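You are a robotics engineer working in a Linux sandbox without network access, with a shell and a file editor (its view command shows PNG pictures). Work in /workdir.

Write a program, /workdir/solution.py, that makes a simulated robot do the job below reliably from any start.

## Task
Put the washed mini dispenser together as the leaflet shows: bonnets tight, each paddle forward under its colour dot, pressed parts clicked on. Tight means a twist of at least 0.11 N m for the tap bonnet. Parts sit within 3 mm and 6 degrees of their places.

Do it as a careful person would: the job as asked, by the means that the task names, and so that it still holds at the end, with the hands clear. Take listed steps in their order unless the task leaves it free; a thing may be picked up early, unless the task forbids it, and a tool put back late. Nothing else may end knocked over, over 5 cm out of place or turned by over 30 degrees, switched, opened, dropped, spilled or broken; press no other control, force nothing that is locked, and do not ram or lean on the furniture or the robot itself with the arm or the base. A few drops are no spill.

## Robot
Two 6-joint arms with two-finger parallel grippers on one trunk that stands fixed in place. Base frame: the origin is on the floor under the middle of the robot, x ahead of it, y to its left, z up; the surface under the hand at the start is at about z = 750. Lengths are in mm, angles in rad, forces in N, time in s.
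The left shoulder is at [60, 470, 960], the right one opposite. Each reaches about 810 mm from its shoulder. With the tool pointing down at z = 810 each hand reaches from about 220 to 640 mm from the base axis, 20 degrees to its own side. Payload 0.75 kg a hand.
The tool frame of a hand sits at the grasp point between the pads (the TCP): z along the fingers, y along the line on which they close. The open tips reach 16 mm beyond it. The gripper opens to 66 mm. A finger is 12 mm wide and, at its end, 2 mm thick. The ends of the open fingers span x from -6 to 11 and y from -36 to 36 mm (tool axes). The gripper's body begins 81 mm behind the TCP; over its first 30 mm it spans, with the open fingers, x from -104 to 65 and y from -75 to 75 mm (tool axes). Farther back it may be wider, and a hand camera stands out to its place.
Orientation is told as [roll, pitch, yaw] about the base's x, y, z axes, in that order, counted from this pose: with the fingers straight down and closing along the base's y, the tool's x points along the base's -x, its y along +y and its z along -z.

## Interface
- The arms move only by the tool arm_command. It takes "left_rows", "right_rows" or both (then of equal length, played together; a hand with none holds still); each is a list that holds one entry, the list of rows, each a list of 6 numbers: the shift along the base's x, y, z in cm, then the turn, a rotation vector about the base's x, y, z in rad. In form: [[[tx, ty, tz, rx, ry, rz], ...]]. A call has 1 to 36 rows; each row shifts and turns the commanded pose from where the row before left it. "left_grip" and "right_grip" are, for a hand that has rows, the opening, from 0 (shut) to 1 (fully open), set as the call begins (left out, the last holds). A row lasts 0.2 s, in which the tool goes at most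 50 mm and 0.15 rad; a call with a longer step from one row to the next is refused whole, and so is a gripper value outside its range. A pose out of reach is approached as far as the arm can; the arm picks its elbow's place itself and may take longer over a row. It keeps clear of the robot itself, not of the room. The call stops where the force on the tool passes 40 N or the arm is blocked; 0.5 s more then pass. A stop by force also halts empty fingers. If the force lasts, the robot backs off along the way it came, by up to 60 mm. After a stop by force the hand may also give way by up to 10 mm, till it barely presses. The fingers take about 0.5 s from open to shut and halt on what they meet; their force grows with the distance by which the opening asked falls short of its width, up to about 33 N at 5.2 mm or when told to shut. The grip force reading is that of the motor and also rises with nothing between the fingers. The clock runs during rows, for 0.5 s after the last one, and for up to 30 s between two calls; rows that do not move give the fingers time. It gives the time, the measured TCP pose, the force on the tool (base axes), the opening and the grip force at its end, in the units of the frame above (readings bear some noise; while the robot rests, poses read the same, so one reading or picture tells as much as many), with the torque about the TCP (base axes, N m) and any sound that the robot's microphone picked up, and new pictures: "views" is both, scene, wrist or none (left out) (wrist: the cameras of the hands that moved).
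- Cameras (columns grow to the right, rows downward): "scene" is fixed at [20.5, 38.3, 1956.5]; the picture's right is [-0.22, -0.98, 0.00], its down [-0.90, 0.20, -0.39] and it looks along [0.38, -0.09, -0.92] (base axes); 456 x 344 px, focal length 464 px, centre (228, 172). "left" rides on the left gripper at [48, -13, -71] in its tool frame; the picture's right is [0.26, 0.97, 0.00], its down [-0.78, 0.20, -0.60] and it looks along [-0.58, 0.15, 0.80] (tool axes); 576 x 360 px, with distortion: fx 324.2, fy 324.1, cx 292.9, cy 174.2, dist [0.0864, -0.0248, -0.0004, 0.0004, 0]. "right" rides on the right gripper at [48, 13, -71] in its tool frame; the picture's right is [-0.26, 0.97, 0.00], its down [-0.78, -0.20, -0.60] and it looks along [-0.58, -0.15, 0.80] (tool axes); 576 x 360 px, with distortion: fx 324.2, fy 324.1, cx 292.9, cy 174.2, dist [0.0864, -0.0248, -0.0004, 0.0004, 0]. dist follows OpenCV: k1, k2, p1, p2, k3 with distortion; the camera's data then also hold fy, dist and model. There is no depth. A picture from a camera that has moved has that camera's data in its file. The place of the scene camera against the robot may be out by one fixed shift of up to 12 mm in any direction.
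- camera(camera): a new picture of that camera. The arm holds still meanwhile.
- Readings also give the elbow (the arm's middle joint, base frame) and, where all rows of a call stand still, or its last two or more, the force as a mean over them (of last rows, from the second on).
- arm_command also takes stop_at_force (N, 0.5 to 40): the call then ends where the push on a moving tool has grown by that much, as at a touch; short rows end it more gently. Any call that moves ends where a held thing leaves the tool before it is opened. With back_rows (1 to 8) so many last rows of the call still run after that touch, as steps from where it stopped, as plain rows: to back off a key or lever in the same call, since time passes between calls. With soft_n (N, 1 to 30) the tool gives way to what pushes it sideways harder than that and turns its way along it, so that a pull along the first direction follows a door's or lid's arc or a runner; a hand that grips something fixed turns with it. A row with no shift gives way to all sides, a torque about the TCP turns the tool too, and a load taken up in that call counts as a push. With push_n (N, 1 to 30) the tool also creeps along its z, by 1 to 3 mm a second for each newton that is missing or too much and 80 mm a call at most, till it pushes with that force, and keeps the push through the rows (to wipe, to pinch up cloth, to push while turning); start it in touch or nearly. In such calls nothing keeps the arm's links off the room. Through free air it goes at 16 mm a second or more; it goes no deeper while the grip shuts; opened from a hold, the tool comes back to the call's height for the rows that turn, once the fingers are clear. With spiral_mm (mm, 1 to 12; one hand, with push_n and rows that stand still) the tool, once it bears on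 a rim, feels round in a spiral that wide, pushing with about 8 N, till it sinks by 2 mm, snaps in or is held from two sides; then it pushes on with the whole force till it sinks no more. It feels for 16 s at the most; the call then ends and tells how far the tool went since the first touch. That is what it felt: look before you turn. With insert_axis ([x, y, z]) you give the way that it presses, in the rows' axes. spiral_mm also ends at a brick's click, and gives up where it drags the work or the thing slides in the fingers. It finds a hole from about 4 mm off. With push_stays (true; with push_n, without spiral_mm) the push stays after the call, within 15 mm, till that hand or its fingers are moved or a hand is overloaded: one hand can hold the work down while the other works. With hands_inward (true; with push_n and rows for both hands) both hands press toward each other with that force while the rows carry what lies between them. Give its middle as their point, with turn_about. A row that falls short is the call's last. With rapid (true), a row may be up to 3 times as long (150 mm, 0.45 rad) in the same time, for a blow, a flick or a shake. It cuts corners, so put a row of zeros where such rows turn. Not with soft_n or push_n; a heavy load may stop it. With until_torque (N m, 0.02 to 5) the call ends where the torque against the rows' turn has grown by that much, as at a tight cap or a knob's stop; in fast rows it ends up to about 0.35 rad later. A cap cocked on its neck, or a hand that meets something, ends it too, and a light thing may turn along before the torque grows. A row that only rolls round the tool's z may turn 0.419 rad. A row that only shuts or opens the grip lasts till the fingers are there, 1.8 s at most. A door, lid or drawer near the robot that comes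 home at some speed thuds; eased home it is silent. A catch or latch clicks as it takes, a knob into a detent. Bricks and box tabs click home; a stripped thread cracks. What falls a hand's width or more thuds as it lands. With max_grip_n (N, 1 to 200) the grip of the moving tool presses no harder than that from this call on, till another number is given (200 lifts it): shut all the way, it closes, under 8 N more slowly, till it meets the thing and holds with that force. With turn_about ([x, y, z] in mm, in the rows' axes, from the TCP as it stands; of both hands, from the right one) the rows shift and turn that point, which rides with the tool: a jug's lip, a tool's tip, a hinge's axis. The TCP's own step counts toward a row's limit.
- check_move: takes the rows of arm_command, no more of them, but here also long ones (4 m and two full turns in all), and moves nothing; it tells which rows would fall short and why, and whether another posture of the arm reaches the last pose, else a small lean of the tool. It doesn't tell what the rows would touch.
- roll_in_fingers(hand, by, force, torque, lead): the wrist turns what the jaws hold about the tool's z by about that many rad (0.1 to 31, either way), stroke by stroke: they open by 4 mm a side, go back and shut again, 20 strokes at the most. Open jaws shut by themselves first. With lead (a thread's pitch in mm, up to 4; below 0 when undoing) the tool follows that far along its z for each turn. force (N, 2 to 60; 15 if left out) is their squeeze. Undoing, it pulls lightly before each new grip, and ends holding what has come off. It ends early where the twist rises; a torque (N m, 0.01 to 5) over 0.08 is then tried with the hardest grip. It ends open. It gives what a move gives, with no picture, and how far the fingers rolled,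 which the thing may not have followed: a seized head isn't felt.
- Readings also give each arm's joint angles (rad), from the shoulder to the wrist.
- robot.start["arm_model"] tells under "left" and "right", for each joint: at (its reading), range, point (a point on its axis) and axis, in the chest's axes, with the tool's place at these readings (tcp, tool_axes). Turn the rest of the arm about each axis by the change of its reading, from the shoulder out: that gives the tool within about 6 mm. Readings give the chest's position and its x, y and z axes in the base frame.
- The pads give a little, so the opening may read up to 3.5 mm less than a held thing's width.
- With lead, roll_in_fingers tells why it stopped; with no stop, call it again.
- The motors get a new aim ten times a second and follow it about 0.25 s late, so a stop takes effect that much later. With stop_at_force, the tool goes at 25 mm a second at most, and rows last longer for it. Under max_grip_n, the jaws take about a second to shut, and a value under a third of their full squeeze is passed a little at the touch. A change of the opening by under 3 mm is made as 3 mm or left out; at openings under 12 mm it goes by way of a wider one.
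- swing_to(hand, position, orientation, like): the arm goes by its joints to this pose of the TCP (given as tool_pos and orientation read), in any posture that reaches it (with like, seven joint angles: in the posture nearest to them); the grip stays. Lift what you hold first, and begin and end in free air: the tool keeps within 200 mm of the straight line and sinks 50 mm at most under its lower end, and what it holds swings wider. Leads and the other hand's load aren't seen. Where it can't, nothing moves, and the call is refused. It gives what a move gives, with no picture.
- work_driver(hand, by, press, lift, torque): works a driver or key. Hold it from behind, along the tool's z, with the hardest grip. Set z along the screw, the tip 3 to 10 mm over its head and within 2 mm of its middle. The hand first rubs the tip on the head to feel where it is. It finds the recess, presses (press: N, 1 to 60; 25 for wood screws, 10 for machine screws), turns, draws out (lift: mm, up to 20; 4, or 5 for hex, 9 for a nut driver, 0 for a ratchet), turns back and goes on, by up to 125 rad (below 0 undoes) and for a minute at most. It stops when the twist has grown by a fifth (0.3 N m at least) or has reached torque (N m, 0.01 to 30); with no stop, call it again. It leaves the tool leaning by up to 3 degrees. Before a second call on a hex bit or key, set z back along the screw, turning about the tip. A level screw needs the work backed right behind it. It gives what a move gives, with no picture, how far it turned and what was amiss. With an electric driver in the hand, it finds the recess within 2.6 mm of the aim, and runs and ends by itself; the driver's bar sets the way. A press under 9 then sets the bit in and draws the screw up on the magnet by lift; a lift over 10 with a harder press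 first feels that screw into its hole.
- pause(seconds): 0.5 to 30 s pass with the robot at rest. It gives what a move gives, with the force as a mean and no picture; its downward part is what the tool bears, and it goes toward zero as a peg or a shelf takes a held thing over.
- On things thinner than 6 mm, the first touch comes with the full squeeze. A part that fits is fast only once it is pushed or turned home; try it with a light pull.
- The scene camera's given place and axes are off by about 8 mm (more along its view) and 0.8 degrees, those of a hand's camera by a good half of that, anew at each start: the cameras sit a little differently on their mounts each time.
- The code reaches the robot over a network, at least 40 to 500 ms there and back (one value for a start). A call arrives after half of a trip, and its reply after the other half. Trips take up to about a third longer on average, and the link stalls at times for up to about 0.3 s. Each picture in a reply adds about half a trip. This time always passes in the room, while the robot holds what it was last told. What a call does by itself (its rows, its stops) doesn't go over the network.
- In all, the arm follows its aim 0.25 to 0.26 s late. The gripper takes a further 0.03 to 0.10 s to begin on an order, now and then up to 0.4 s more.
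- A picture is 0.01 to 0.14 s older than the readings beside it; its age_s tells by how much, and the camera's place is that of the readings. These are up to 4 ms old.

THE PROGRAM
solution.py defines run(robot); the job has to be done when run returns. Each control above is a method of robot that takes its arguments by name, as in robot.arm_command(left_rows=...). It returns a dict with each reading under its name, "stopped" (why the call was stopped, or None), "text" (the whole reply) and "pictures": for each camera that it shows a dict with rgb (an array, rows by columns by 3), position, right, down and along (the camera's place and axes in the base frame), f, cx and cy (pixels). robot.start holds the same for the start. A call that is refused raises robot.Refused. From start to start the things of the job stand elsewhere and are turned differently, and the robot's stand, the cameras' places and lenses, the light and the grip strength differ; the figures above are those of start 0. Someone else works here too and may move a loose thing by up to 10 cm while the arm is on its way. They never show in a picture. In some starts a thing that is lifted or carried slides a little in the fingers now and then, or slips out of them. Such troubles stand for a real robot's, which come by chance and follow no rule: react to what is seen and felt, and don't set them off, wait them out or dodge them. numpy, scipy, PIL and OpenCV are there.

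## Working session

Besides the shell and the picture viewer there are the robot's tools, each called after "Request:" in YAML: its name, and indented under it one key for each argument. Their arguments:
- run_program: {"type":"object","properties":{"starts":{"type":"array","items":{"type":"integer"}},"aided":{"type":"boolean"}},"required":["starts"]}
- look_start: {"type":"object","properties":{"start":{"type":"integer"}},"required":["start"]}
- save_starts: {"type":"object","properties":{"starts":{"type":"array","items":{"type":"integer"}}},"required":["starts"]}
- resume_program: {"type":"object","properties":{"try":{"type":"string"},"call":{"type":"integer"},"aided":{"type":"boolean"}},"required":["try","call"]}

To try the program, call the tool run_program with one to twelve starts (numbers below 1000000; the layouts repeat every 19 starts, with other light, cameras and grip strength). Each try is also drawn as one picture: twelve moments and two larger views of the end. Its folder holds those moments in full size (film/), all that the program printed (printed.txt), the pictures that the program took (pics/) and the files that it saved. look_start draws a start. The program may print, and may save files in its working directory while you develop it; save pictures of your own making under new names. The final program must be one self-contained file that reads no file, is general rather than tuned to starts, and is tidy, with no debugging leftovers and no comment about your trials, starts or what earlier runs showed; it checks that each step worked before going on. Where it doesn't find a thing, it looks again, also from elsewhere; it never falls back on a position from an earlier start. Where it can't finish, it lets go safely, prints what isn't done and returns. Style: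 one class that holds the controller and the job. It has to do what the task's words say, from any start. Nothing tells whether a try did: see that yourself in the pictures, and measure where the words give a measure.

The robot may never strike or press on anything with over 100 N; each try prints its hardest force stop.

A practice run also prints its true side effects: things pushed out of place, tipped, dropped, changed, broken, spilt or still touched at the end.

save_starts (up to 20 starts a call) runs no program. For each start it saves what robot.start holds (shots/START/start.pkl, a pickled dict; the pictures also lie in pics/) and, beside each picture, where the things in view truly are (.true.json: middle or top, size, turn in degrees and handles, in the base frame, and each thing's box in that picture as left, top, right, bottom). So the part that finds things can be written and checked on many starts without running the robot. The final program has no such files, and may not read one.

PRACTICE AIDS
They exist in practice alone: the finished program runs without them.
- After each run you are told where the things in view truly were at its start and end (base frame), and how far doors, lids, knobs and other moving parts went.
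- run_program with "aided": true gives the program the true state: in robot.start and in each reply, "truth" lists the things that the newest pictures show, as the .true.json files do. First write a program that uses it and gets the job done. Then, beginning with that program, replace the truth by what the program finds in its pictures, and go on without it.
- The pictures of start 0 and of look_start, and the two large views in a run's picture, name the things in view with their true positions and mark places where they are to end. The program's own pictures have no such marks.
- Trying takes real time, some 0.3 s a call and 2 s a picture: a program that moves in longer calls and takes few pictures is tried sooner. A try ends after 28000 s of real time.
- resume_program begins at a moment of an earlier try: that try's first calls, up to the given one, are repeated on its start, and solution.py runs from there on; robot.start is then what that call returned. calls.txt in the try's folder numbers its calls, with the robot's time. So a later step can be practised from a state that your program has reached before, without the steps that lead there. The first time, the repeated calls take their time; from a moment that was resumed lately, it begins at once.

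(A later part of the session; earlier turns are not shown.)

```bash
cd /workdir; ls -R runs/003_start0 | head -80; cat runs/003_start0/calls.txt; cat runs/003_start0/printed.txt | head -5 | cut -c1-600; python3 -c "
from PIL import Image
import glob
f=sorted(glob.glob('runs/003_start0/pics/*right.png'))
print(f)
f=f[-9:]
im=Image.new('RGB',(576*3,360*3))
for i,p in enumerate(f):
    im.paste(Image.open(p).rotate(180),(576*(2-i%3),360*(i//3)))
im.save('tmp/a.png')
"
```

```text
runs/003_start0:
calls.txt
film
film.png
pics
printed.txt
solution.py

runs/003_start0/film:
00_0s.png
01_0s.png
02_6s.png
03_6s.png
04_6s.png
05_11s.png
06_11s.png
07_17s.png
08_17s.png
09_17s.png
10_19s.png
11_19s.png

runs/003_start0/pics:
000_left.json
000_left.png
000_right.json
000_right.png
000_scene.json
000_scene.png
003_right.json
003_right.png
006_right.json
006_right.png
008_right.json
008_right.png
010_right.json
010_right.png
012_right.json
012_right.png
015_right.json
015_right.png
017_right.json
017_right.png
019_right.json
019_right.png
022_right.json
022_right.png
024_right.json
024_right.png
1 2.0 s arm_command
2 4.5 s arm_command
3 4.6 s camera
4 6.2 s arm_command
5 6.2 s camera
6 7.0 s arm_command
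7 7.0 s camera
8 8.0 s arm_command
9 8.0 s camera
10 9.6 s arm_command
11 9.6 s camera
12 11.2 s arm_command
13 11.3 s camera
14 12.9 s arm_command
15 12.9 s camera
16 15.3 s arm_command
17 15.4 s camera
18 17.0 s arm_command
19 17.0 s camera
20 18.6 s arm_command
21 18.6 s camera
dict_keys(['stopped', 'text', 't', 'left_tool_pos', 'left_orientation', 'left_contact_force', 'left_torque', 'left_gripper_width', 'left_grip_force', 'left_joint angles', 'left_elbow', 'right_tool_pos', 'right_orientation', 'right_contact_force', 'right_torque', 'right_gripper_width', 'right_grip_force', 'right_joint angles', 'right_elbow', 'chest position', 'chest axes', 'truth', 'pictures', 'arm_model'])
right go [ 330 -420 1080] err [ 1.2  2.2 -1. ] [0.005 0.018 0.001] None [8.4, 3.2, 4.6] [0.185, -0.262, 0.0, 1.789, 0.009, 1.632, 0.183]
t: 2.0
left_tool_pos: [289.1, 21.7, 1058.2]
left_orientation: [0.014, 0.005, -0.003]
['runs/003_start0/pics/000_right.png', 'runs/003_start0/pics/003_right.png', 'runs/003_start0/pics/006_right.png', 'runs/003_start0/pics/008_right.png', 'runs/003_start0/pics/010_right.png', 'runs/003_start0/pics/012_right.png', 'runs/003_start0/pics/015_right.png', 'runs/003_start0/pics/017_right.png', 'runs/003_start0/pics/019_right.png', 'runs/003_start0/pics/022_right.png', 'runs/003_start0/pics/024_right.png']
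```

View /workdir/tmp/a.png

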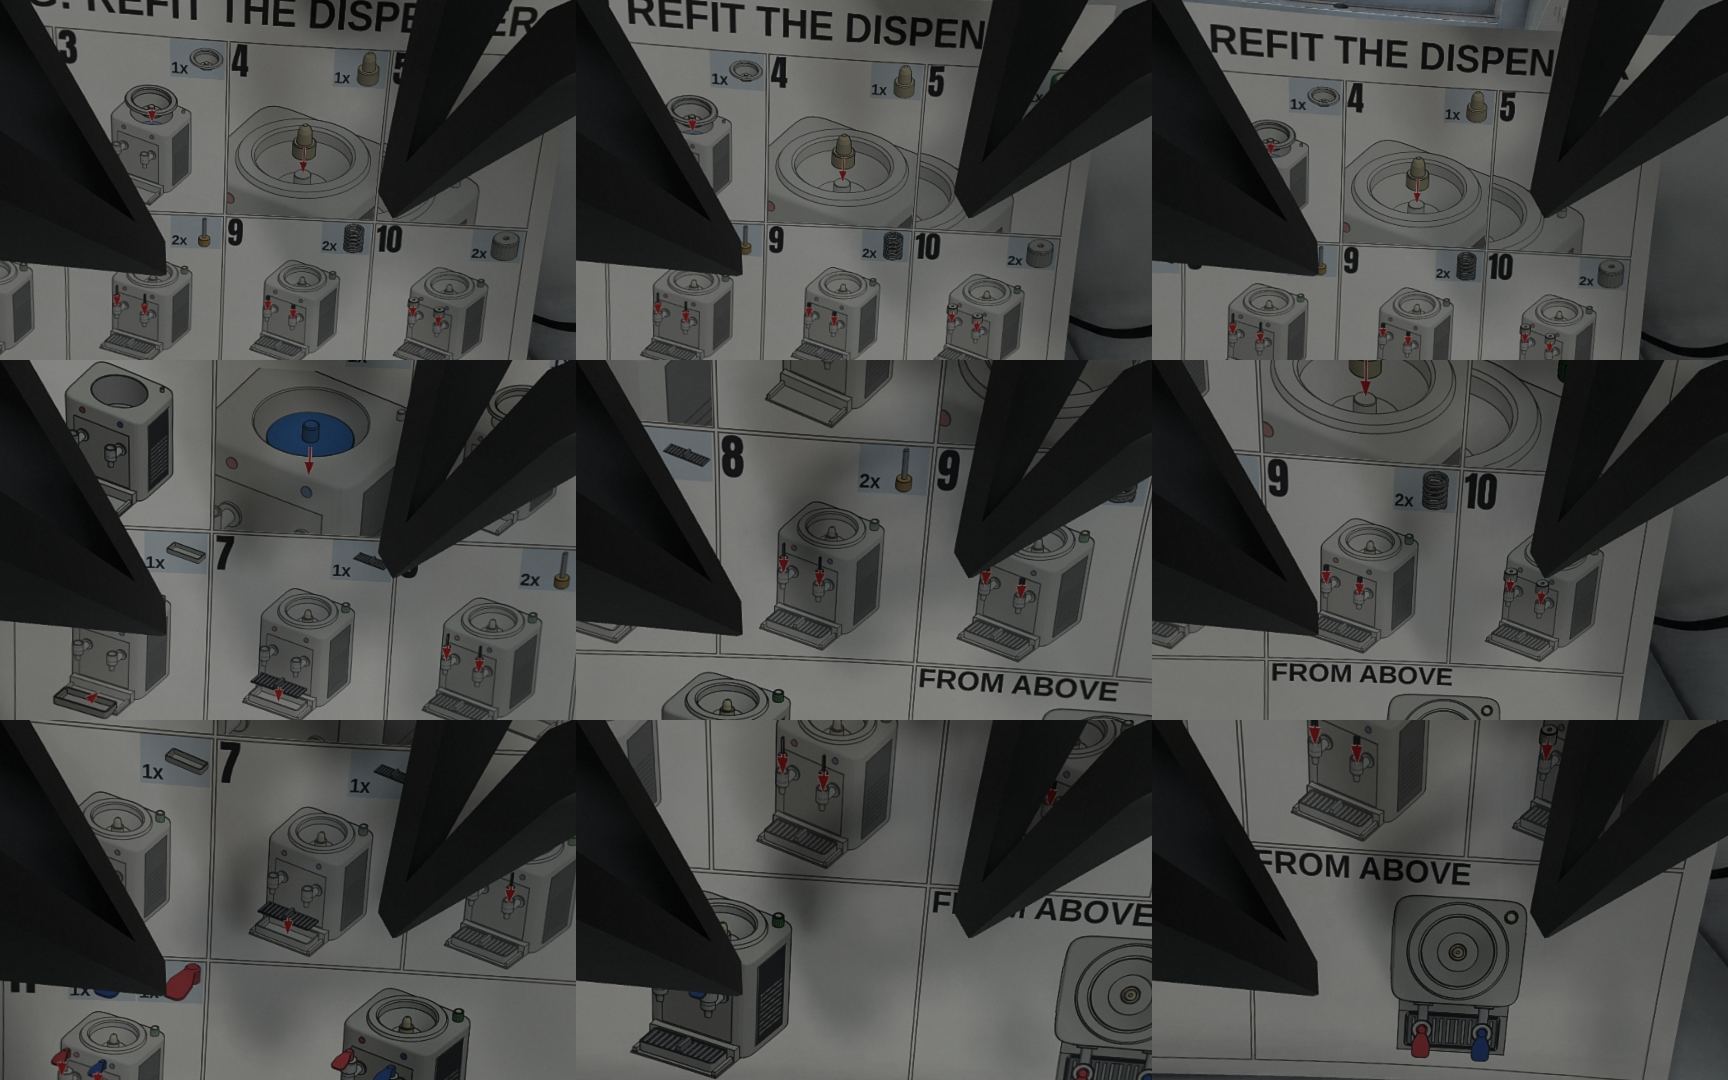

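View /workdir/runs/003_start0/film.png

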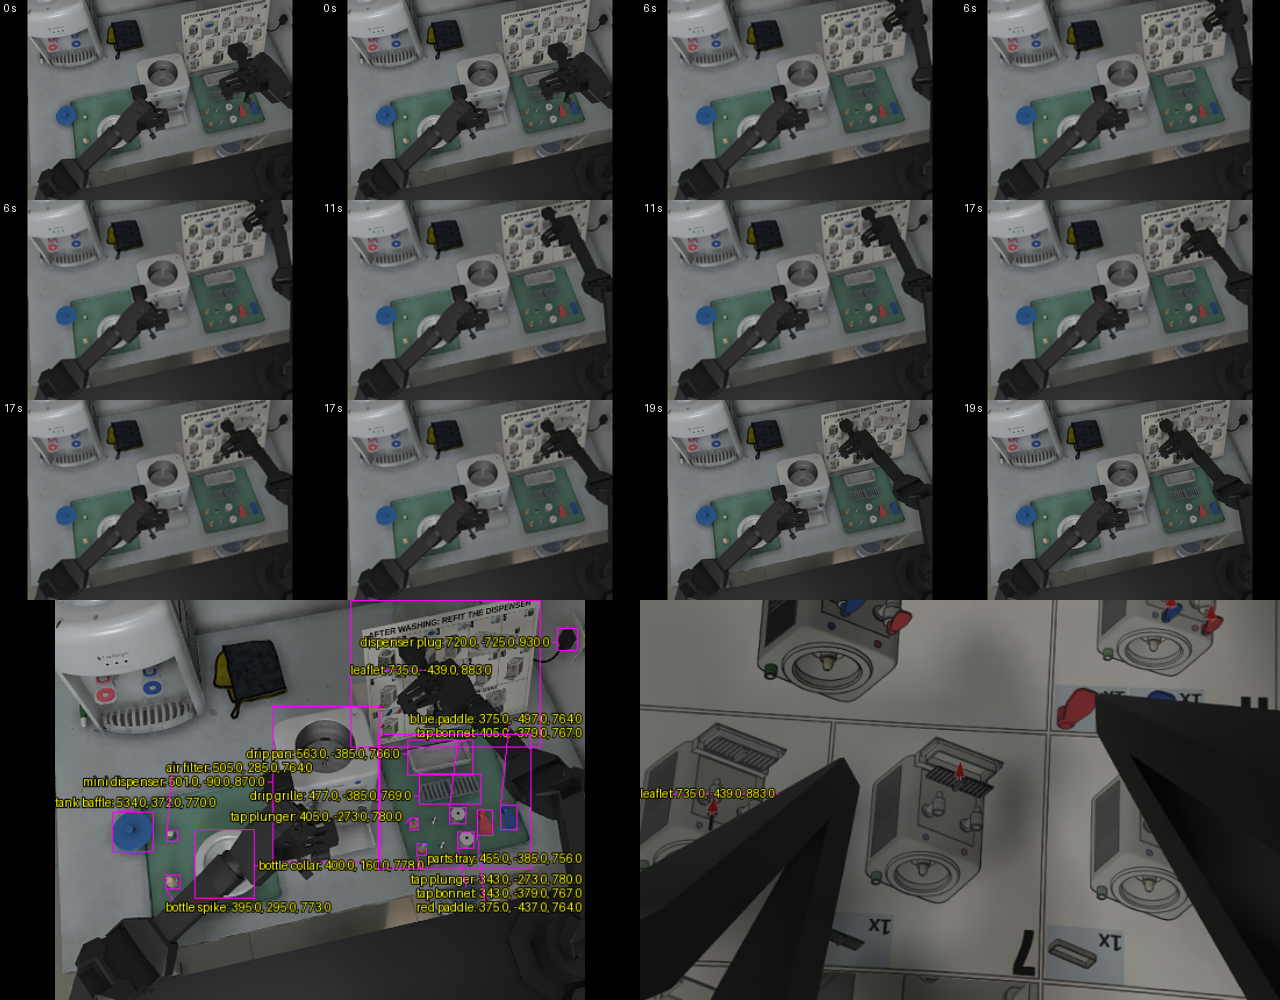

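```bash
cd /workdir; mkdir -p dev; cat > dev/lib0.py <<'EOF'
import numpy as np, pickle, time
from scipy.spatial.transform import Rotation as Rot
R0=np.diag([-1.,1,-1])
def rpy(o): return Rot.from_euler('xyz',o).as_matrix()@R0
def Rz(a): return Rot.from_euler('z',a).as_matrix()
def Ry(a): return Rot.from_euler('y',a).as_matrix()
def Rx(a): return Rot.from_euler('x',a).as_matrix()
class C:
    def __init__(s,robot):
        s.r=robot; s.last=robot.start; s.log=[]
        s.cmd={h:s.pose(h) for h in ('left','right')}
        s.cam={}
        for h in ('left','right'):
            pic=s.r.start['pictures'][h]; p0,R=s.pose(h)
            s.cam[h]=(R.T@(pic['position']-p0), R.T@np.array([pic['right'],pic['down'],pic['along']]).T)
    def pose(s,h):
        return np.array(s.last[h+'_tool_pos']), rpy(s.last[h+'_orientation'])
    def go(s,h,p,R,step=35,**kw):
        p=np.array(p,float)
        p0,R0_=s.cmd[h]
        d=p-p0; w=Rot.from_matrix(R@R0_.T).as_rotvec()
        n=int(max(1,np.ceil(np.linalg.norm(d)/step),np.ceil(np.linalg.norm(w)/0.12)))
        rows=[list(d/n/10)+list(w/n)]*n+[[0]*6]*2
        s.last=s.r.arm_command(**{h+'_rows':[rows]},**kw)
        s.cmd[h]=(p,R)
        p1,R1=s.pose(h)
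        print(h,'go',np.round(p,1),'err',np.round(p1-p,1),np.round(Rot.from_matrix(R1@R.T).as_rotvec(),3),s.last['stopped'],s.last[h+'_contact_force'],s.last[h+'_joint angles'])
        if np.linalg.norm(p1-p)>25 or s.last['stopped']: s.cmd[h]=(p1,R1); print(s.last['text'][:300])
    def snap(s,h,tag=''):
        r=s.r.camera(camera=h)
        s.log.append(dict(tag=tag,h=h,pic=r['pictures'][h],truth=r.get('truth'),read={k:v for k,v in s.last.items() if k not in('pictures','truth')},cmd=s.cmd.get(h)))
        return r
    def look(s,h,target,dist,elev,az=0,tag='',v=-0.15):
        c,A=s.cam[h]
        u=-0.05 if h=='right' else 0.05
        ray=A@np.array([u,v,1.]); ray/=np.linalg.norm(ray)
        d=np.array([np.cos(elev)*np.cos(az),np.cos(elev)*np.sin(az),-np.sin(elev)])
        rd=R0@ray
        pitch=np.arcsin(-rd[2])-elev
        Rt=Rz(az)@Ry(-pitch)@Rz(-np.arctan2(rd[1],rd[0]))@R0
        cam=np.array(target)-dist*d
        s.go(h,cam-Rt@c,Rt)
        return s.snap(h,tag)
    def save(s):
        pickle.dump(s.log,open('log.pkl','wb'))
EOF
cat dev/lib0.py > solution.py; cat >> solution.py <<'EOF'
def run(robot):
    c=C(robot)
    t0=time.time()
    D=np.array([501,-90,750.])
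    c.go('left',[300,330,1080],R0)
    c.go('right',[280,-200,1100],R0)
    h='right'
    c.look(h,D+[-60,0,170],300,0.7,0.0,'front')
    c.look(h,D+[-90,0,130],260,0.4,0.3,'front')
    c.look(h,D+[-90,-45,150],150,0.4,0.3,'tapR')
    c.look(h,D+[-90,-45,150],150,0.8,0.3,'tapR')
    c.look(h,D+[-90,-45,150],160,1.2,0.3,'tapR')
    c.go('right',[300,-200,1100],R0)
    c.look(h,D+[20,0,230],220,1.1,0.3,'top')
    c.look(h,D+[20,0,230],180,1.5,0.3,'top')
    c.look(h,D+[90,-70,235],150,0.9,0.3,'filterboss')
    c.go('right',[330,-330,1100],R0)
    c.look(h,D+[-90,-45,150],170,0.5,1.3,'tapside')
    c.look(h,D+[-90,0,20],240,0.6,1.0,'bay')
    c.go('right',[300,-330,950],R0)
    P=np.array([343,-273,780.])
    c.look(h,[343,-300,770],150,0.7,0.0,'plunger')
    c.look(h,[343,-380,770],150,0.7,0.0,'bonnet')
    c.look(h,[375,-465,770],150,0.7,0.0,'paddle')
    c.look(h,[375,-465,770],150,1.4,0.0,'paddle')
    c.look(h,[375,-380,770],150,1.4,0.0,'bonnet')
    c.look(h,[375,-300,770],170,1.4,0.0,'plunger')
    c.look(h,[480,-385,770],190,0.7,0.0,'grille')
    c.look(h,[560,-385,770],190,1.0,0.0,'pan')
    c.go('right',[330,-380,1050],R0)
    h='left'
    c.look(h,[400,160,780],220,0.7,-0.3,'collar')
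    c.look(h,[400,160,780],200,1.4,-0.3,'collar')
    c.look(h,[395,295,770],140,0.7,0,'spike')
    c.look(h,[505,285,765],140,0.7,0,'filter')
    c.look(h,[534,372,770],150,0.7,0,'baffle')
    c.look(h,[534,372,770],150,1.3,0,'baffle')
    c.save()
    print(time.time()-t0)
EOF
cat > dev/sheet.py <<'EOF'
import sys,pickle,numpy as np,cv2
def sheet(ims,out,cols=3,scale=1,rot=True,gain=True,labels=None):
    L=[]
    for i,im in enumerate(ims):
        im=im.astype(np.float32)
        if gain: im=255*np.clip(im/np.percentile(im,99.7),0,1)**0.8
        im=im.astype(np.uint8)
        if rot: im=im[::-1,::-1]
        im=cv2.resize(im,None,fx=scale,fy=scale,interpolation=cv2.INTER_CUBIC) if scale!=1 else im.copy()
        if labels: cv2.putText(im,str(labels[i]),(4,16),0,0.55,(255,255,0),1)
        L.append(im)
    h=max(i.shape[0] for i in L); w=max(i.shape[1] for i in L)
    rows=(len(L)+cols-1)//cols
    S=np.zeros((rows*h,cols*w,3),np.uint8)
    for i,im in enumerate(L): S[i//cols*h:i//cols*h+im.shape[0],i%cols*w:i%cols*w+im.shape[1]]=im
    cv2.imwrite(out,S[...,::-1])
if __name__=='__main__':
    log=pickle.load(open(sys.argv[1],'rb'))
    idx=eval(sys.argv[2]); cols=int(sys.argv[3]); sc=float(sys.argv[4])
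    sheet([log[i]['pic']['rgb'] for i in idx],sys.argv[5] if len(sys.argv)>5 else '/workdir/tmp/a.png',cols,sc,labels=[f"{i} {log[i]['tag']}" for i in idx])
EOF
```

```text
(no output)
```

Request:
run_program:
  starts: [0]
  aided: true

```text
start 0: the program ran to its end; ended at 62 s after 54 calls; force stops 0; side effects: none; picture: runs/004_start0/film.png
truly, at the start (base frame, mm): mini dispenser middle [501.0, -90.0, 870.0], turned -90.0 degrees; bottle collar middle [400.0, 160.0, 778.0], turned -90.0 degrees; tap plunger middle [343.0, -273.0, 780.0], turned -90.0 degrees; tap spring middle [343.0, -323.0, 763.0], turned -90.0 degrees; tap plunger middle [405.0, -273.0, 780.0], turned -90.0 degrees; tap spring middle [405.0, -323.0, 763.0], turned -90.0 degrees; drip pan middle [563.0, -385.0, 766.0], turned -90.0 degrees; drip grille middle [477.0, -385.0, 769.0], turned -90.0 degrees; tank baffle middle [534.0, 372.0, 770.0], turned 73.0 degrees; bottle spike middle [395.0, 295.0, 773.0], turned -90.0 degrees; air filter middle [505.0, 285.0, 764.0], turned -90.0 degrees; tap bonnet middle [343.0, -379.0, 767.0], turned -90.0 degrees; red paddle middle [375.0, -437.0, 764.0], turned -90.0 degrees; tap bonnet middle [405.0, -379.0, 767.0], turned -90.0 degrees; blue paddle middle [375.0, -497.0, 764.0], turned -90.0 degrees; parts tray middle [455.0, 205.0, 756.0], turned -90.0 degrees
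truly, at the end (base frame, mm): mini dispenser middle [501.0, -90.0, 870.0], turned -90.0 degrees; bottle collar middle [400.0, 160.0, 778.0], turned -90.0 degrees; tap plunger middle [343.0, -273.0, 780.0], turned -90.0 degrees; tap plunger middle [405.0, -273.0, 780.0], turned -90.0 degrees; tap spring middle [405.0, -323.0, 763.0], turned -90.0 degrees; drip pan middle [563.0, -385.0, 766.0], turned -90.0 degrees; drip grille middle [477.0, -385.0, 769.0], turned -90.0 degrees; tank baffle middle [534.0, 372.0, 770.0], turned 73.0 degrees; bottle spike middle [395.0, 295.0, 773.0], turned -90.0 degrees; air filter middle [505.0, 285.0, 764.0], turned -90.0 degrees; tap bonnet middle [343.0, -379.0, 767.0], turned -90.0 degrees; red paddle middle [375.0, -437.0, 764.0], turned -90.0 degrees; tap bonnet middle [405.0, -379.0, 767.0], turned -90.0 degrees; blue paddle middle [375.0, -497.0, 764.0], turned -90.0 degrees; parts tray middle [455.0, 205.0, 756.0], turned -90.0 degrees; red hot water paddle middle [804.0, 351.0, 950.0], turned to -0.0 degrees (shut 0.0, open 20.0)
truly, parts that move: blue cold water paddle turns from 0 (shut) to 20 (open) degrees: -0 at the start, -0 to -0 on the way, -0 at the end; red hot water paddle turns from 0 (shut) to 20 (open) degrees: -0 at the start, -0 to -0 on the way, -0 at the end
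771, -1.585]
right go [ 340.8 -189.8  865. ] err [ 2.4 -2.4  5.1] [ 0.022 -0.002  0.004] None [2.3, 0.0, 4.6] [0.7, 0.096, 0.0, 2.238, 0.44, 0.363, -1.044]
right go [ 300. -330.  950.] err [-3.6 -4.9 -4.6] [-0.023  0.005  0.009] None [0.1, 1.1, -6.5] [0.531, -0.192, 0.0, 2.176, -0.017, 1.173, 0.527]
right go [ 300.1 -294.9  818.7] err [ 2.  -3.7  7.4] [ 0.006 -0.022 -0.005] None [0.6, 0.6, 5.2] [0.806, 0.03, 0.0, 2.517, -0.766, 0.415, 1.126]
right go [ 300.1 -374.9  818.7] err [-1.9 -3.1 -0.1] [-0.005 -0.002  0.001] None [5.3, 5.4, -2.6] [0.517, -0.072, 0.0, 2.69, -0.794, 0.269, 0.892]
right go [ 332.1 -459.9  818.7] err [-8.2 -2.3  1.1] [0.005 0.003 0.004] None [-5.2, -0.1, 0.1] [0.035, -0.073, 0.0, 2.679, -0.04, 0.161, -0.297]
right go [ 373.5 -459.9  834.9] err [-3.5 -2.7  3.5] [ 0.008 -0.013  0.001] None [-9.0, 0.5, 0.2] [0.016, 0.304, 0.0, 1.997, 0.012, 1.148, -0.36]
right go [ 373.5 -374.9  834.9] err [-3.4 -6.   4. ] [ 0.002 -0.012  0.002] None [-8.3, -3.7, 0.8] [0.236, 0.33, 0.0, 1.951, 0.079, 1.162, -0.175]
right go [ 370.1 -294.9  854.6] err [-2.4 -5.7  3.1] [-0.001 -0.013  0.001] None [-9.0, -4.3, -0.2] [0.431, 0.354, 0.0, 1.829, 0.133, 1.241, 0.003]
right go [ 406.5 -379.9  844.5] err [-1.9 -4.1 -4.5] [-0.001  0.011  0.004] None [8.6, 3.0, -2.8] [0.305, 0.099, 0.0, 2.327, -0.297, 0.379, 0.194]
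right go [ 511.8 -379.9  862.9] err [-4.8 -2.4  0.7] [ 0.001 -0.009  0.004] None [-9.9, -1.0, -0.6] [0.201, 0.419, 0.0, 1.663, -0.021, 0.972, -0.157]
right go [ 330. -380. 1050.] err [ 2.9 -4.  -3.5] [-0.012  0.009  0.002] None [3.5, -0.2, -4.0] [0.311, -0.23, 0.0, 1.866, -0.009, 1.52, 0.309]
left go [307.1 183.7 873.3] err [ 0.2  1.2 11.2] [-0.018  0.009 -0.006] None [0.7, -1.2, 4.3] [0.969, 0.065, 0.0, 2.171, -0.37, 0.625, 0.571]
left go [389.3 158.3 893.4] err [-3.1  4.8  5.5] [-0.011  0.011  0.006] None [-11.1, 8.8, -1.2] [0.695, 0.597, 0.0, 1.265, 0.138, 1.578, 0.012]
left go [360.4 290.2 811.8] err [-3.6  4.   0.1] [ 0.001  0.029 -0.012] None [6.8, -5.7, -4.7] [0.654, 0.185, 0.0, 2.339, -0.571, 0.391, 0.782]
left go [470.4 280.2 806.8] err [-6.1  3.2  6.6] [-0.015  0.013 -0.013] None [-8.9, 4.6, 1.6] [0.503, 0.393, 0.0, 1.974, -0.354, 0.466, 0.419]
left go [491.7 367.2 818.2] err [-6.   0.4 -5.4] [-0.008  0.042 -0.012] None [9.7, -3.2, -4.2] [0.272, 0.375, 0.0, 2.002, -0.182, 0.443, 0.047]
left go [526.3 367.2 833.7] err [-5.6  1.   6.1] [-0.019  0.008  0.003] None [-14.2, 2.0, 0.0] [0.192, 0.702, 0.0, 1.269, 0.063, 1.395, -0.192]
88.44705939292908
```

```bash
cd /workdir; ls runs runs/*4_start0; cut -c1-110 runs/*4_start0/printed.txt; python3 dev/sheet.py runs/*4_start0/log.pkl "range(0,9)" 3 1
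```

```text
runs:
002_start1
003_start0
004_start0

runs/004_start0:
calls.txt
film
film.png
log.pkl
pics
printed.txt
solution.py
left go [ 300.  330. 1080.] err [ 1.6 -1.2  3.7] [-0.007  0.007  0.001] None [6.8, -4.9, 2.5] [0.522, -0.258, 
right go [ 280. -200. 1100.] err [-1.5 -1.4  3.5] [ 0.005 -0.007  0.004] None [1.5, 0.2, 3.7] [0.888, -0.04, 0
right go [ 283.3  -84.9 1065.4] err [-1.4 -4.3 -2.5] [-0.006  0.006 -0.003] None [-2.6, -8.9, -3.2] [1.199, 0.
right go [ 259.7 -131.4  956.7] err [-0.  -1.5 -8.5] [-0.019  0.008  0.004] None [3.1, 7.9, -1.7] [1.309, -0.0
right go [ 356.5 -146.5  933.9] err [-5.8 -6.9 -1.1] [-0.003  0.004  0.004] None [-4.8, -6.4, -0.3] [1.019, 0.
right go [ 373.3 -141.3  952.8] err [-4.7 -3.5 -2.2] [0.003 0.006 0.004] None [-6.5, -6.3, -1.7] [0.876, 0.201
right go [ 392.3 -135.4  972.7] err [-3.5 -1.4 -2.6] [ 0.002  0.008 -0.001] None [-6.9, -6.7, -2.3] [0.766, 0.
right go [ 300. -200. 1100.] err [ 4.1  2.7 -8.8] [-0.01   0.009  0.002] None [7.0, 7.2, 3.8] [0.841, 0.038, 0
right go [ 469.5 -100.5 1104. ] err [-48.1 -27.   -3.7] [-0.001 -0.002 -0.189] None [-3.6, -3.0, -1.6] [0.754,
t: 17.8
left_tool_pos: [300.2, 330.1, 1083.9]
left_orientation: [-0.007, 0.009, 0.001]
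left_contact_force: [3.9, -2.4, 0.7]
left_torque: [-0.04, -0.1, 0.01]
left_gripper_width: 66.0
left_grip_force: 0.0
left_joint angles: [0.52, -0.264, 0.0, 1.773, 0.01, 1.637, 0.522]
left_elbow: [42.1, 480.1, 1265.
right go [ 522.3  -84.2 1074.7] err [-100.7  -43.3   25.8] [ 0.083 -0.393 -0.185] None [-4.1, -2.6, -0.5] [0.7
t: 18.6
left_tool_pos: [300.1, 330.1, 1083.9]
left_orientation: [-0.007, 0.009, 0.001]
left_contact_force: [3.6, -2.1, 0.9]
left_torque: [-0.07, -0.06, -0.01]
left_gripper_width: 66.0
left_grip_force: 0.1
left_joint angles: [0.52, -0.264, 0.0, 1.773, 0.01, 1.637, 0.522]
left_elbow: [42.1, 480.1, 126
right go [ 558.5 -164.7 1041.3] err [-76.3  19.2  29.7] [-0.021  0.114 -0.098] None [-3.5, -2.7, 1.1] [0.663, 
t: 19.9
left_tool_pos: [300.1, 330.2, 1084.0]
left_orientation: [-0.007, 0.009, 0.001]
left_contact_force: [3.7, -2.6, 0.7]
left_torque: [-0.05, -0.06, 0.01]
left_gripper_width: 66.0
left_grip_force: 0.1
left_joint angles: [0.52, -0.265, 0.0, 1.773, 0.012, 1.637, 0.522]
left_elbow: [42.1, 480.1, 126
right go [ 330. -330. 1100.] err [ 6.5  2.2 -2.4] [-0.014 -0.     0.009] None [7.9, 5.6, 3.1] [0.483, -0.15, 0
right go [ 387.5 -200.4  948.8] err [-2.2 -3.6  2.9] [0.017 0.007 0.011] None [-2.6, -1.0, 2.5] [0.485, 0.042,
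right go [ 340.8 -189.8  865. ] err [ 2.4 -2.4  5.1] [ 0.022 -0.002  0.004] None [2.3, 0.0, 4.6] [0.7, 0.096, 
right go [ 300. -330.  950.] err [-3.6 -4.9 -4.6] [-0.023  0.005  0.009] None [0.1, 1.1, -6.5] [0.531, -0.192,
right go [ 300.1 -294.9  818.7] err [ 2.  -3.7  7.4] [ 0.006 -0.022 -0.005] None [0.6, 0.6, 5.2] [0.806, 0.03,
right go [ 300.1 -374.9  818.7] err [-1.9 -3.1 -0.1] [-0.005 -0.002  0.001] None [5.3, 5.4, -2.6] [0.517, -0.0
right go [ 332.1 -459.9  818.7] err [-8.2 -2.3  1.1] [0.005 0.003 0.004] None [-5.2, -0.1, 0.1] [0.035, -0.073
right go [ 373.5 -459.9  834.9] err [-3.5 -2.7  3.5] [ 0.008 -0.013  0.001] None [-9.0, 0.5, 0.2] [0.016, 0.30
right go [ 373.5 -374.9  834.9] err [-3.4 -6.   4. ] [ 0.002 -0.012  0.002] None [-8.3, -3.7, 0.8] [0.236, 0.3
right go [ 370.1 -294.9  854.6] err [-2.4 -5.7  3.1] [-0.001 -0.013  0.001] None [-9.0, -4.3, -0.2] [0.431, 0.
right go [ 406.5 -379.9  844.5] err [-1.9 -4.1 -4.5] [-0.001  0.011  0.004] None [8.6, 3.0, -2.8] [0.305, 0.09
right go [ 511.8 -379.9  862.9] err [-4.8 -2.4  0.7] [ 0.001 -0.009  0.004] None [-9.9, -1.0, -0.6] [0.201, 0.
right go [ 330. -380. 1050.] err [ 2.9 -4.  -3.5] [-0.012  0.009  0.002] None [3.5, -0.2, -4.0] [0.311, -0.23,
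left go [307.1 183.7 873.3] err [ 0.2  1.2 11.2] [-0.018  0.009 -0.006] None [0.7, -1.2, 4.3] [0.969, 0.065, 0
left go [389.3 158.3 893.4] err [-3.1  4.8  5.5] [-0.011  0.011  0.006] None [-11.1, 8.8, -1.2] [0.695, 0.597,
left go [360.4 290.2 811.8] err [-3.6  4.   0.1] [ 0.001  0.029 -0.012] None [6.8, -5.7, -4.7] [0.654, 0.185, 
left go [470.4 280.2 806.8] err [-6.1  3.2  6.6] [-0.015  0.013 -0.013] None [-8.9, 4.6, 1.6] [0.503, 0.393, 0
left go [491.7 367.2 818.2] err [-6.   0.4 -5.4] [-0.008  0.042 -0.012] None [9.7, -3.2, -4.2] [0.272, 0.375, 
left go [526.3 367.2 833.7] err [-5.6  1.   6.1] [-0.019  0.008  0.003] None [-14.2, 2.0, 0.0] [0.192, 0.702, 
88.44705939292908
```

View /workdir/tmp/a.png

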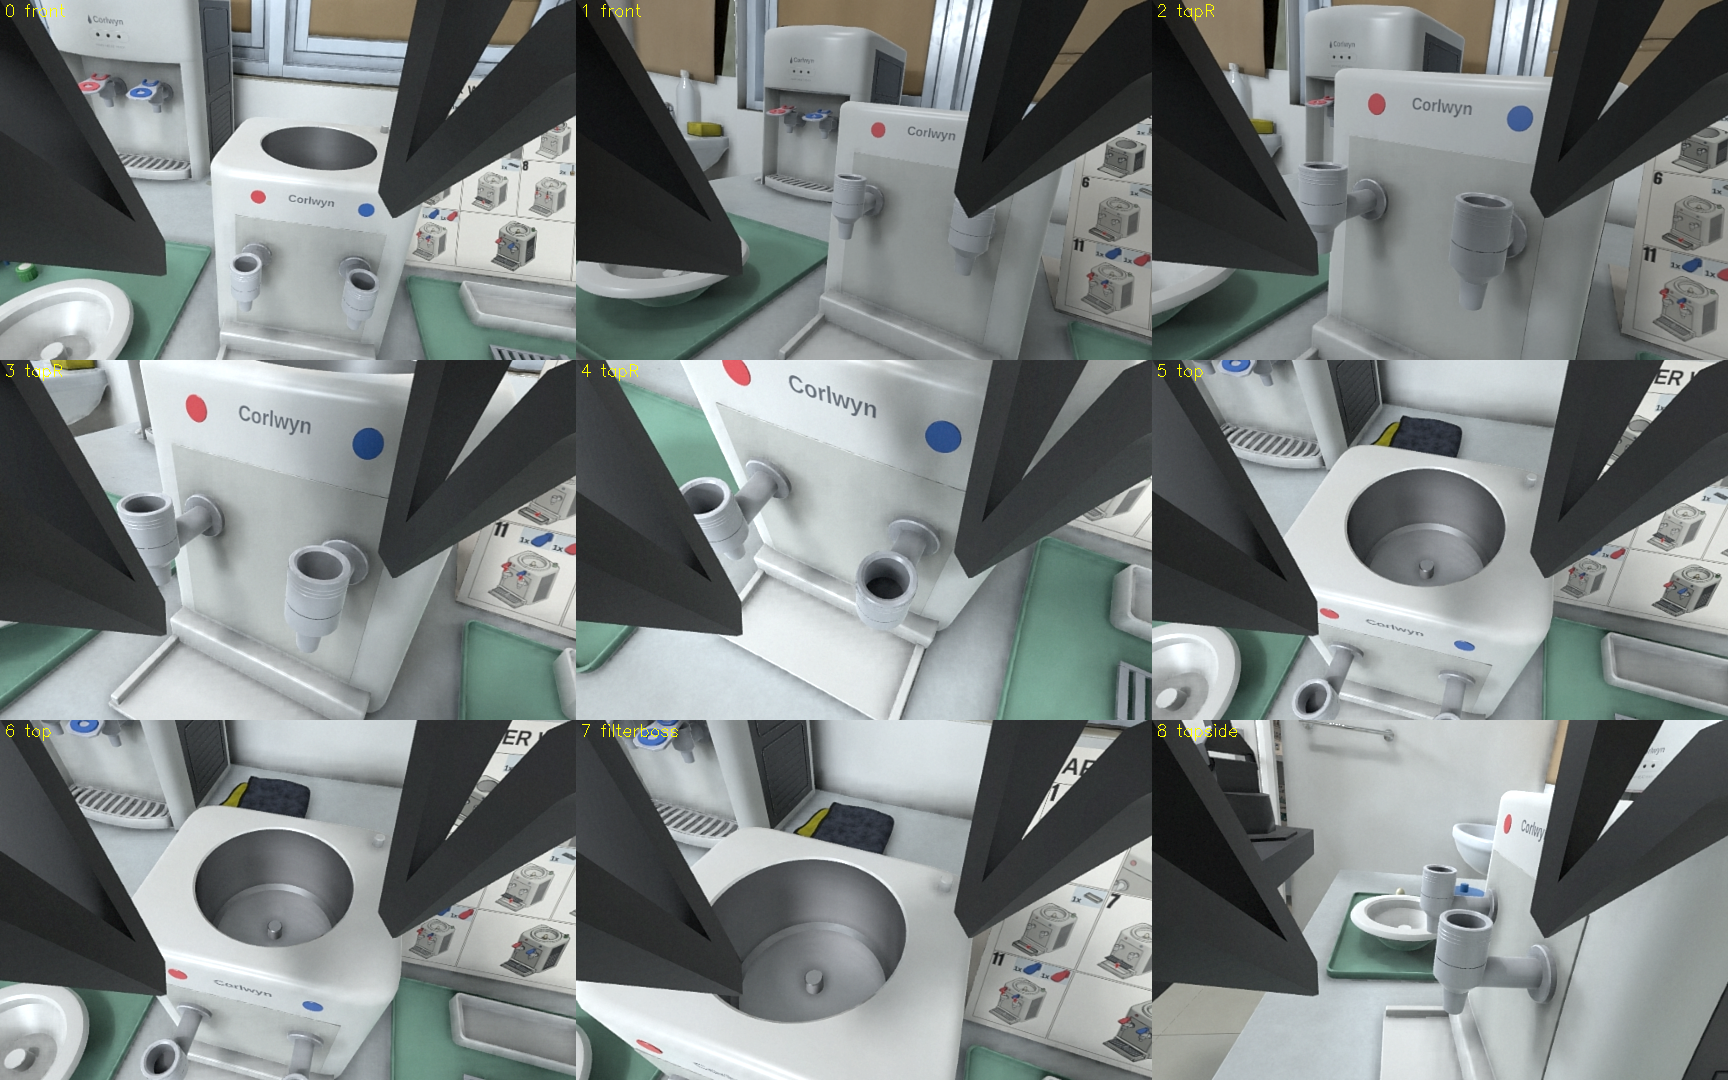

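```bash
cd /workdir; python3 dev/sheet.py runs/*4_start0/log.pkl "range(9,18)" 3 1; python3 dev/sheet.py runs/*4_start0/log.pkl "range(18,24)" 3 1 tmp/b.png
```

```text
(no output)
```

View /workdir/tmp/a.png

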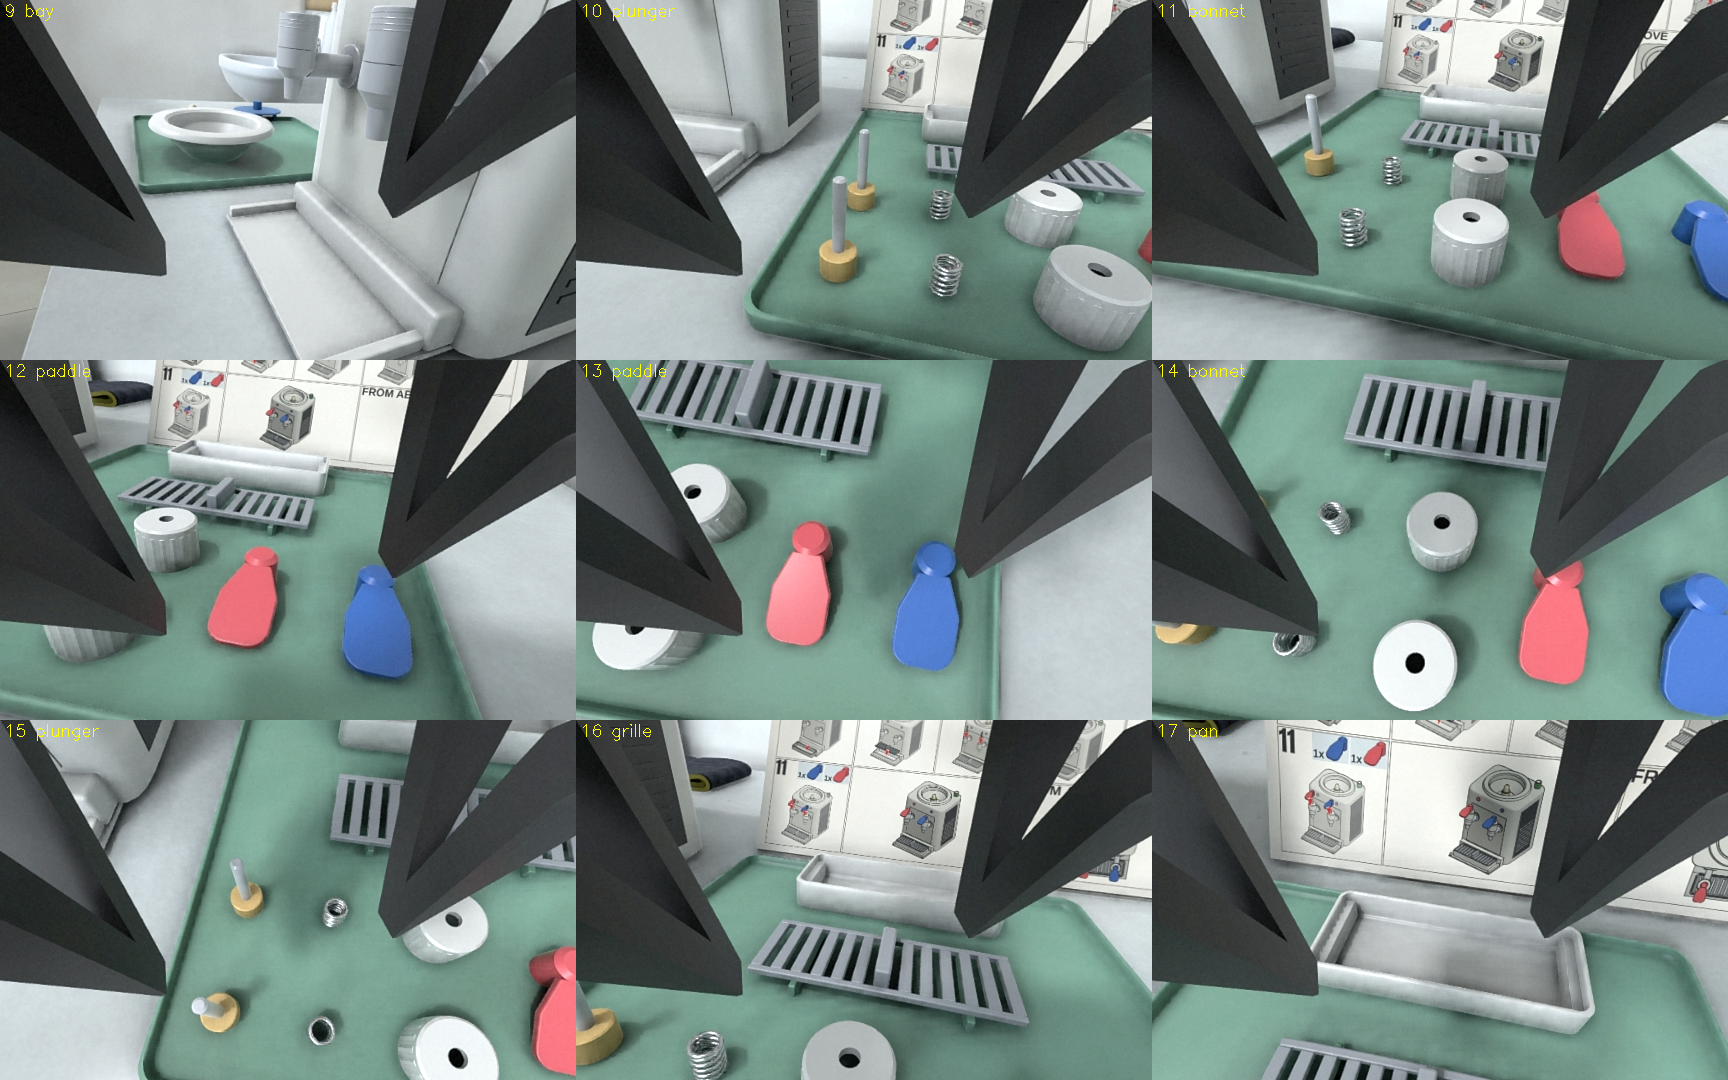

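View /workdir/tmp/b.png

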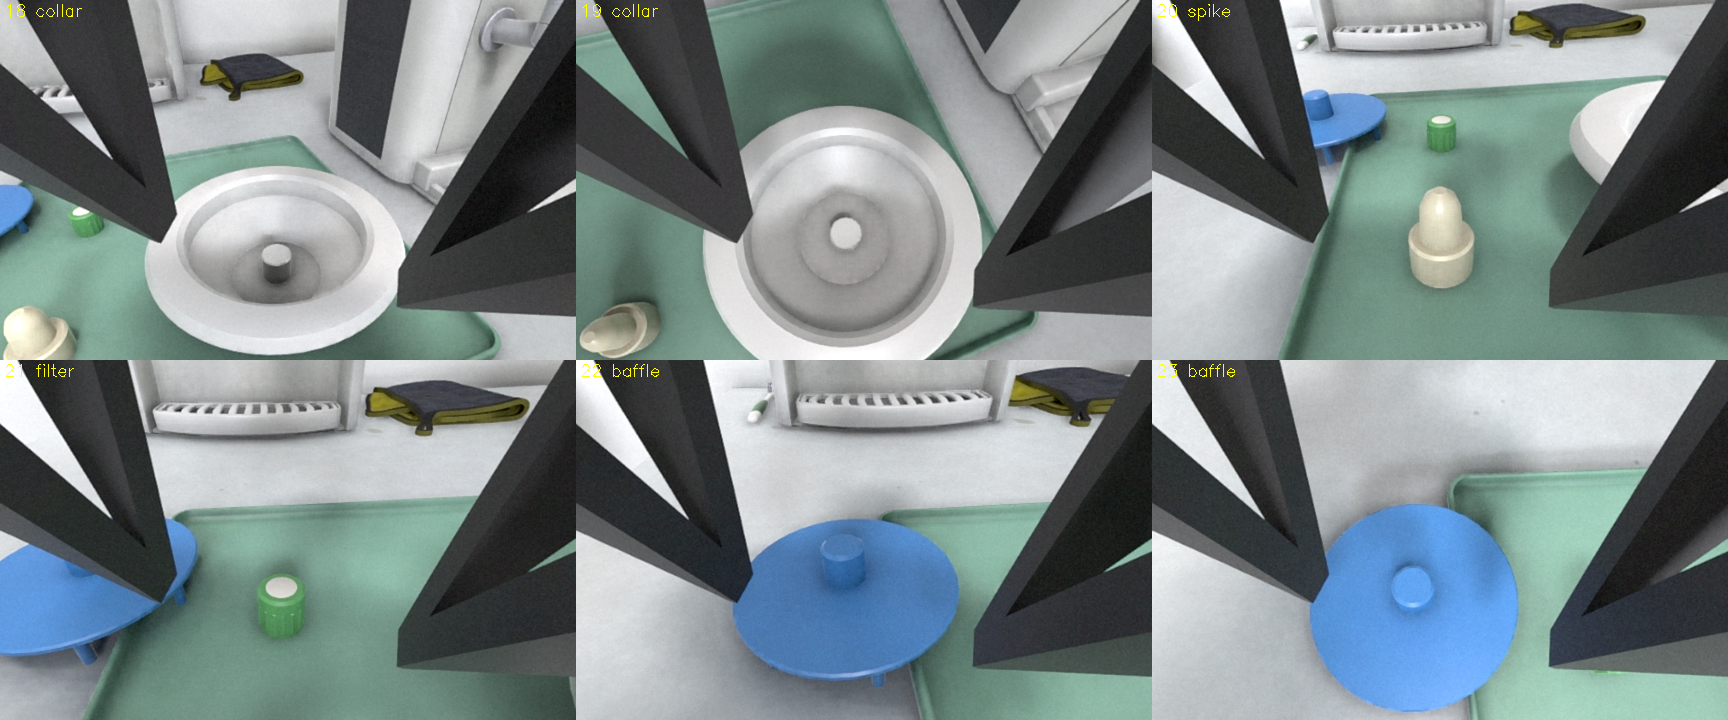

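```bash
cd /workdir
cat > dev/geo.py <<'EOF'
import numpy as np, cv2, pickle
from scipy.spatial.transform import Rotation as Rot
from scipy.optimize import least_squares
R0=np.diag([-1.,1,-1])
def rpy(o): return Rot.from_euler('xyz',o).as_matrix()@R0
def rv(w): return cv2.Rodrigues(np.asarray(w,float))[0]
def lg(R): return Rot.from_matrix(R).as_rotvec()
def Rz(a): return rv([0,0,a])
def campose(pic):
    R=np.array([pic['right'],pic['down'],pic['along']]).T
    u,_,v=np.linalg.svd(R); return np.array(pic['position'],float),u@v
def proj(pic,p,R,X,dist=True):
    c=(np.asarray(X,float)-p)@R
    z=np.maximum(c[...,2],1e-3); x=c[...,0]/z; y=c[...,1]/z
    if dist and 'dist' in pic:
        k1,k2,p1,p2,k3=pic['dist']; r2=np.minimum(x*x+y*y,2.5); s=1+k1*r2+k2*r2*r2
        x,y=x*s+2*p1*x*y+p2*(r2+2*x*x),y*s+p1*(r2+2*y*y)+2*p2*x*y
    return np.stack([pic['f']*x+pic['cx'],pic.get('fy',pic['f'])*y+pic['cy']],-1)
def ray(pic,R,uv):
    uv=np.asarray(uv,float).reshape(-1,1,2)
    K=np.array([[pic['f'],0,pic['cx']],[0,pic.get('fy',pic['f']),pic['cy']],[0,0,1]])
    n=cv2.undistortPoints(uv,K,np.array(pic.get('dist',np.zeros(5)),float)).reshape(-1,2)
    d=np.c_[n,np.ones(len(n))]@R.T
    return d/np.linalg.norm(d,axis=1)[:,None]
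def circ(c,r,n=48,a0=0,a1=2*np.pi):
    a=np.linspace(a0,a1,n); return np.asarray(c,float)+r*np.c_[np.cos(a),np.sin(a),0*a]
EOF
cat > dev/t1.py <<'EOF'
from geo import *
log=pickle.load(open('../runs/004_start0/log.pkl','rb'))
shape={'tap plunger':[(9,-26),(9,-15),(3,26)],'tap spring':[(7,-9),(7,9)],'tap bonnet':[(16.5,-13),(16.5,11),(15.5,13)],'air filter':[(10,-10),(10,9)],'bottle spike':[(13.5,-19.5),(13.5,-3),(3,19.5)]}
for i,e in enumerate(log):
    pic=e['pic']; p,R=campose(pic)
    T=[t for t in e['truth'] if t['name'] in shape and 'box' in t]
    print(i,e['tag'],e['read'][e['h']+'_joint angles'])
    for t in T:
        X=np.vstack([circ(np.array(t['centre'])+[0,0,z],r) for r,z in shape[t['name']]])
        uv=proj(pic,p,R,X); b=np.r_[uv.min(0),uv.max(0)]
        if i in (10,14,15,20,21): print('   ',t['name'],t['box'],np.round(np.array(t['box'])-b,1))
print(log[10]['truth'][:2])
EOF
cd dev; python3 t1.py
```

```text
0 front [1.199, 0.173, 0.0, 1.386, -0.351, 1.456, 0.853]
1 front [1.309, -0.009, 0.0, 2.124, -0.808, 0.822, 1.141]
2 tapR [1.019, 0.065, 0.0, 2.096, -0.815, 0.6, 0.949]
3 tapR [0.876, 0.201, 0.0, 1.707, -0.171, 1.005, 0.281]
4 tapR [0.766, 0.482, 0.0, 1.189, 0.061, 1.583, 0.099]
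5 top [0.754, 0.759, 0.0, 0.236, 0.014, 2.164, 0.283]
6 top [0.754, 0.761, 0.0, 0.229, 0.014, 2.166, 0.283]
7 filterboss [0.663, 0.824, 0.0, 0.223, -0.023, 2.035, 0.084]
8 tapside [0.485, 0.042, 0.0, 2.014, 0.641, 0.771, -1.585]
9 bay [0.7, 0.096, 0.0, 2.238, 0.44, 0.363, -1.044]
10 plunger [0.806, 0.03, 0.0, 2.517, -0.766, 0.415, 1.126]
11 bonnet [0.517, -0.072, 0.0, 2.69, -0.794, 0.269, 0.892]
12 paddle [0.035, -0.073, 0.0, 2.679, -0.04, 0.161, -0.297]
13 paddle [0.016, 0.304, 0.0, 1.997, 0.012, 1.148, -0.36]
14 bonnet [0.236, 0.33, 0.0, 1.951, 0.079, 1.162, -0.175]
15 plunger [0.431, 0.354, 0.0, 1.829, 0.133, 1.241, 0.003]
16 grille [0.305, 0.099, 0.0, 2.327, -0.297, 0.379, 0.194]
17 pan [0.201, 0.419, 0.0, 1.663, -0.021, 0.972, -0.157]
18 collar [0.969, 0.065, 0.0, 2.171, -0.37, 0.625, 0.571]
19 collar [0.695, 0.597, 0.0, 1.265, 0.138, 1.578, 0.012]
20 spike [0.654, 0.185, 0.0, 2.339, -0.571, 0.391, 0.782]
21 filter [0.503, 0.393, 0.0, 1.974, -0.354, 0.466, 0.419]
22 baffle [0.272, 0.375, 0.0, 2.002, -0.182, 0.443, 0.047]
23 baffle [0.192, 0.702, 0.0, 1.269, 0.063, 1.395, -0.192]
[{'name': 'mini dispenser', 'centre': [501.0, -90.0, 870.0], 'size': [200.0, 251.0, 239.0], 'yaw': -90.0, 'tilt': 0, 'foot_top_z': [750.0, 989.0]}, {'name': 'bottle collar', 'centre': [400.0, 160.0, 778.0], 'size': [156.0, 156.0, 48.0], 'yaw': -90.0, 'tilt': 0, 'foot_top_z': [754.0, 802.0]}]
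```

```bash
cd /workdir/dev; cat > t2.py <<'EOF'
from geo import *
from sheet import sheet
log=pickle.load(open('../runs/004_start0/log.pkl','rb'))
shape={'tap plunger':[(9,-26),(9,-15),(3,26)],'tap spring':[(7,-9),(7,9)],'tap bonnet':[(16.5,-13),(15.5,13)],'air filter':[(10,-10),(10,9)],'bottle spike':[(13.5,-19.5),(13.5,-3),(3,19.5)],'bottle collar':[(78,20)]}
ims=[]
for i in (10,12,14,15,19,20):
    e=log[i]
    pic=e['pic']; p,R=campose(pic); im=pic['rgb'].copy()
    for t in log[0]['truth']+e['truth']:
        if t['name'] in shape:
            for r,z in shape[t['name']]:
                uv=proj(pic,p,R,circ(np.array(t['centre'])+[0,0,z],r))
                cv2.polylines(im,[np.int32(uv*16)],False,(255,0,0),1,cv2.LINE_AA,4)
    ims.append(im)
sheet(ims,'../tmp/a.png')
EOF
python3 t2.py
```

```text
(no output)
```

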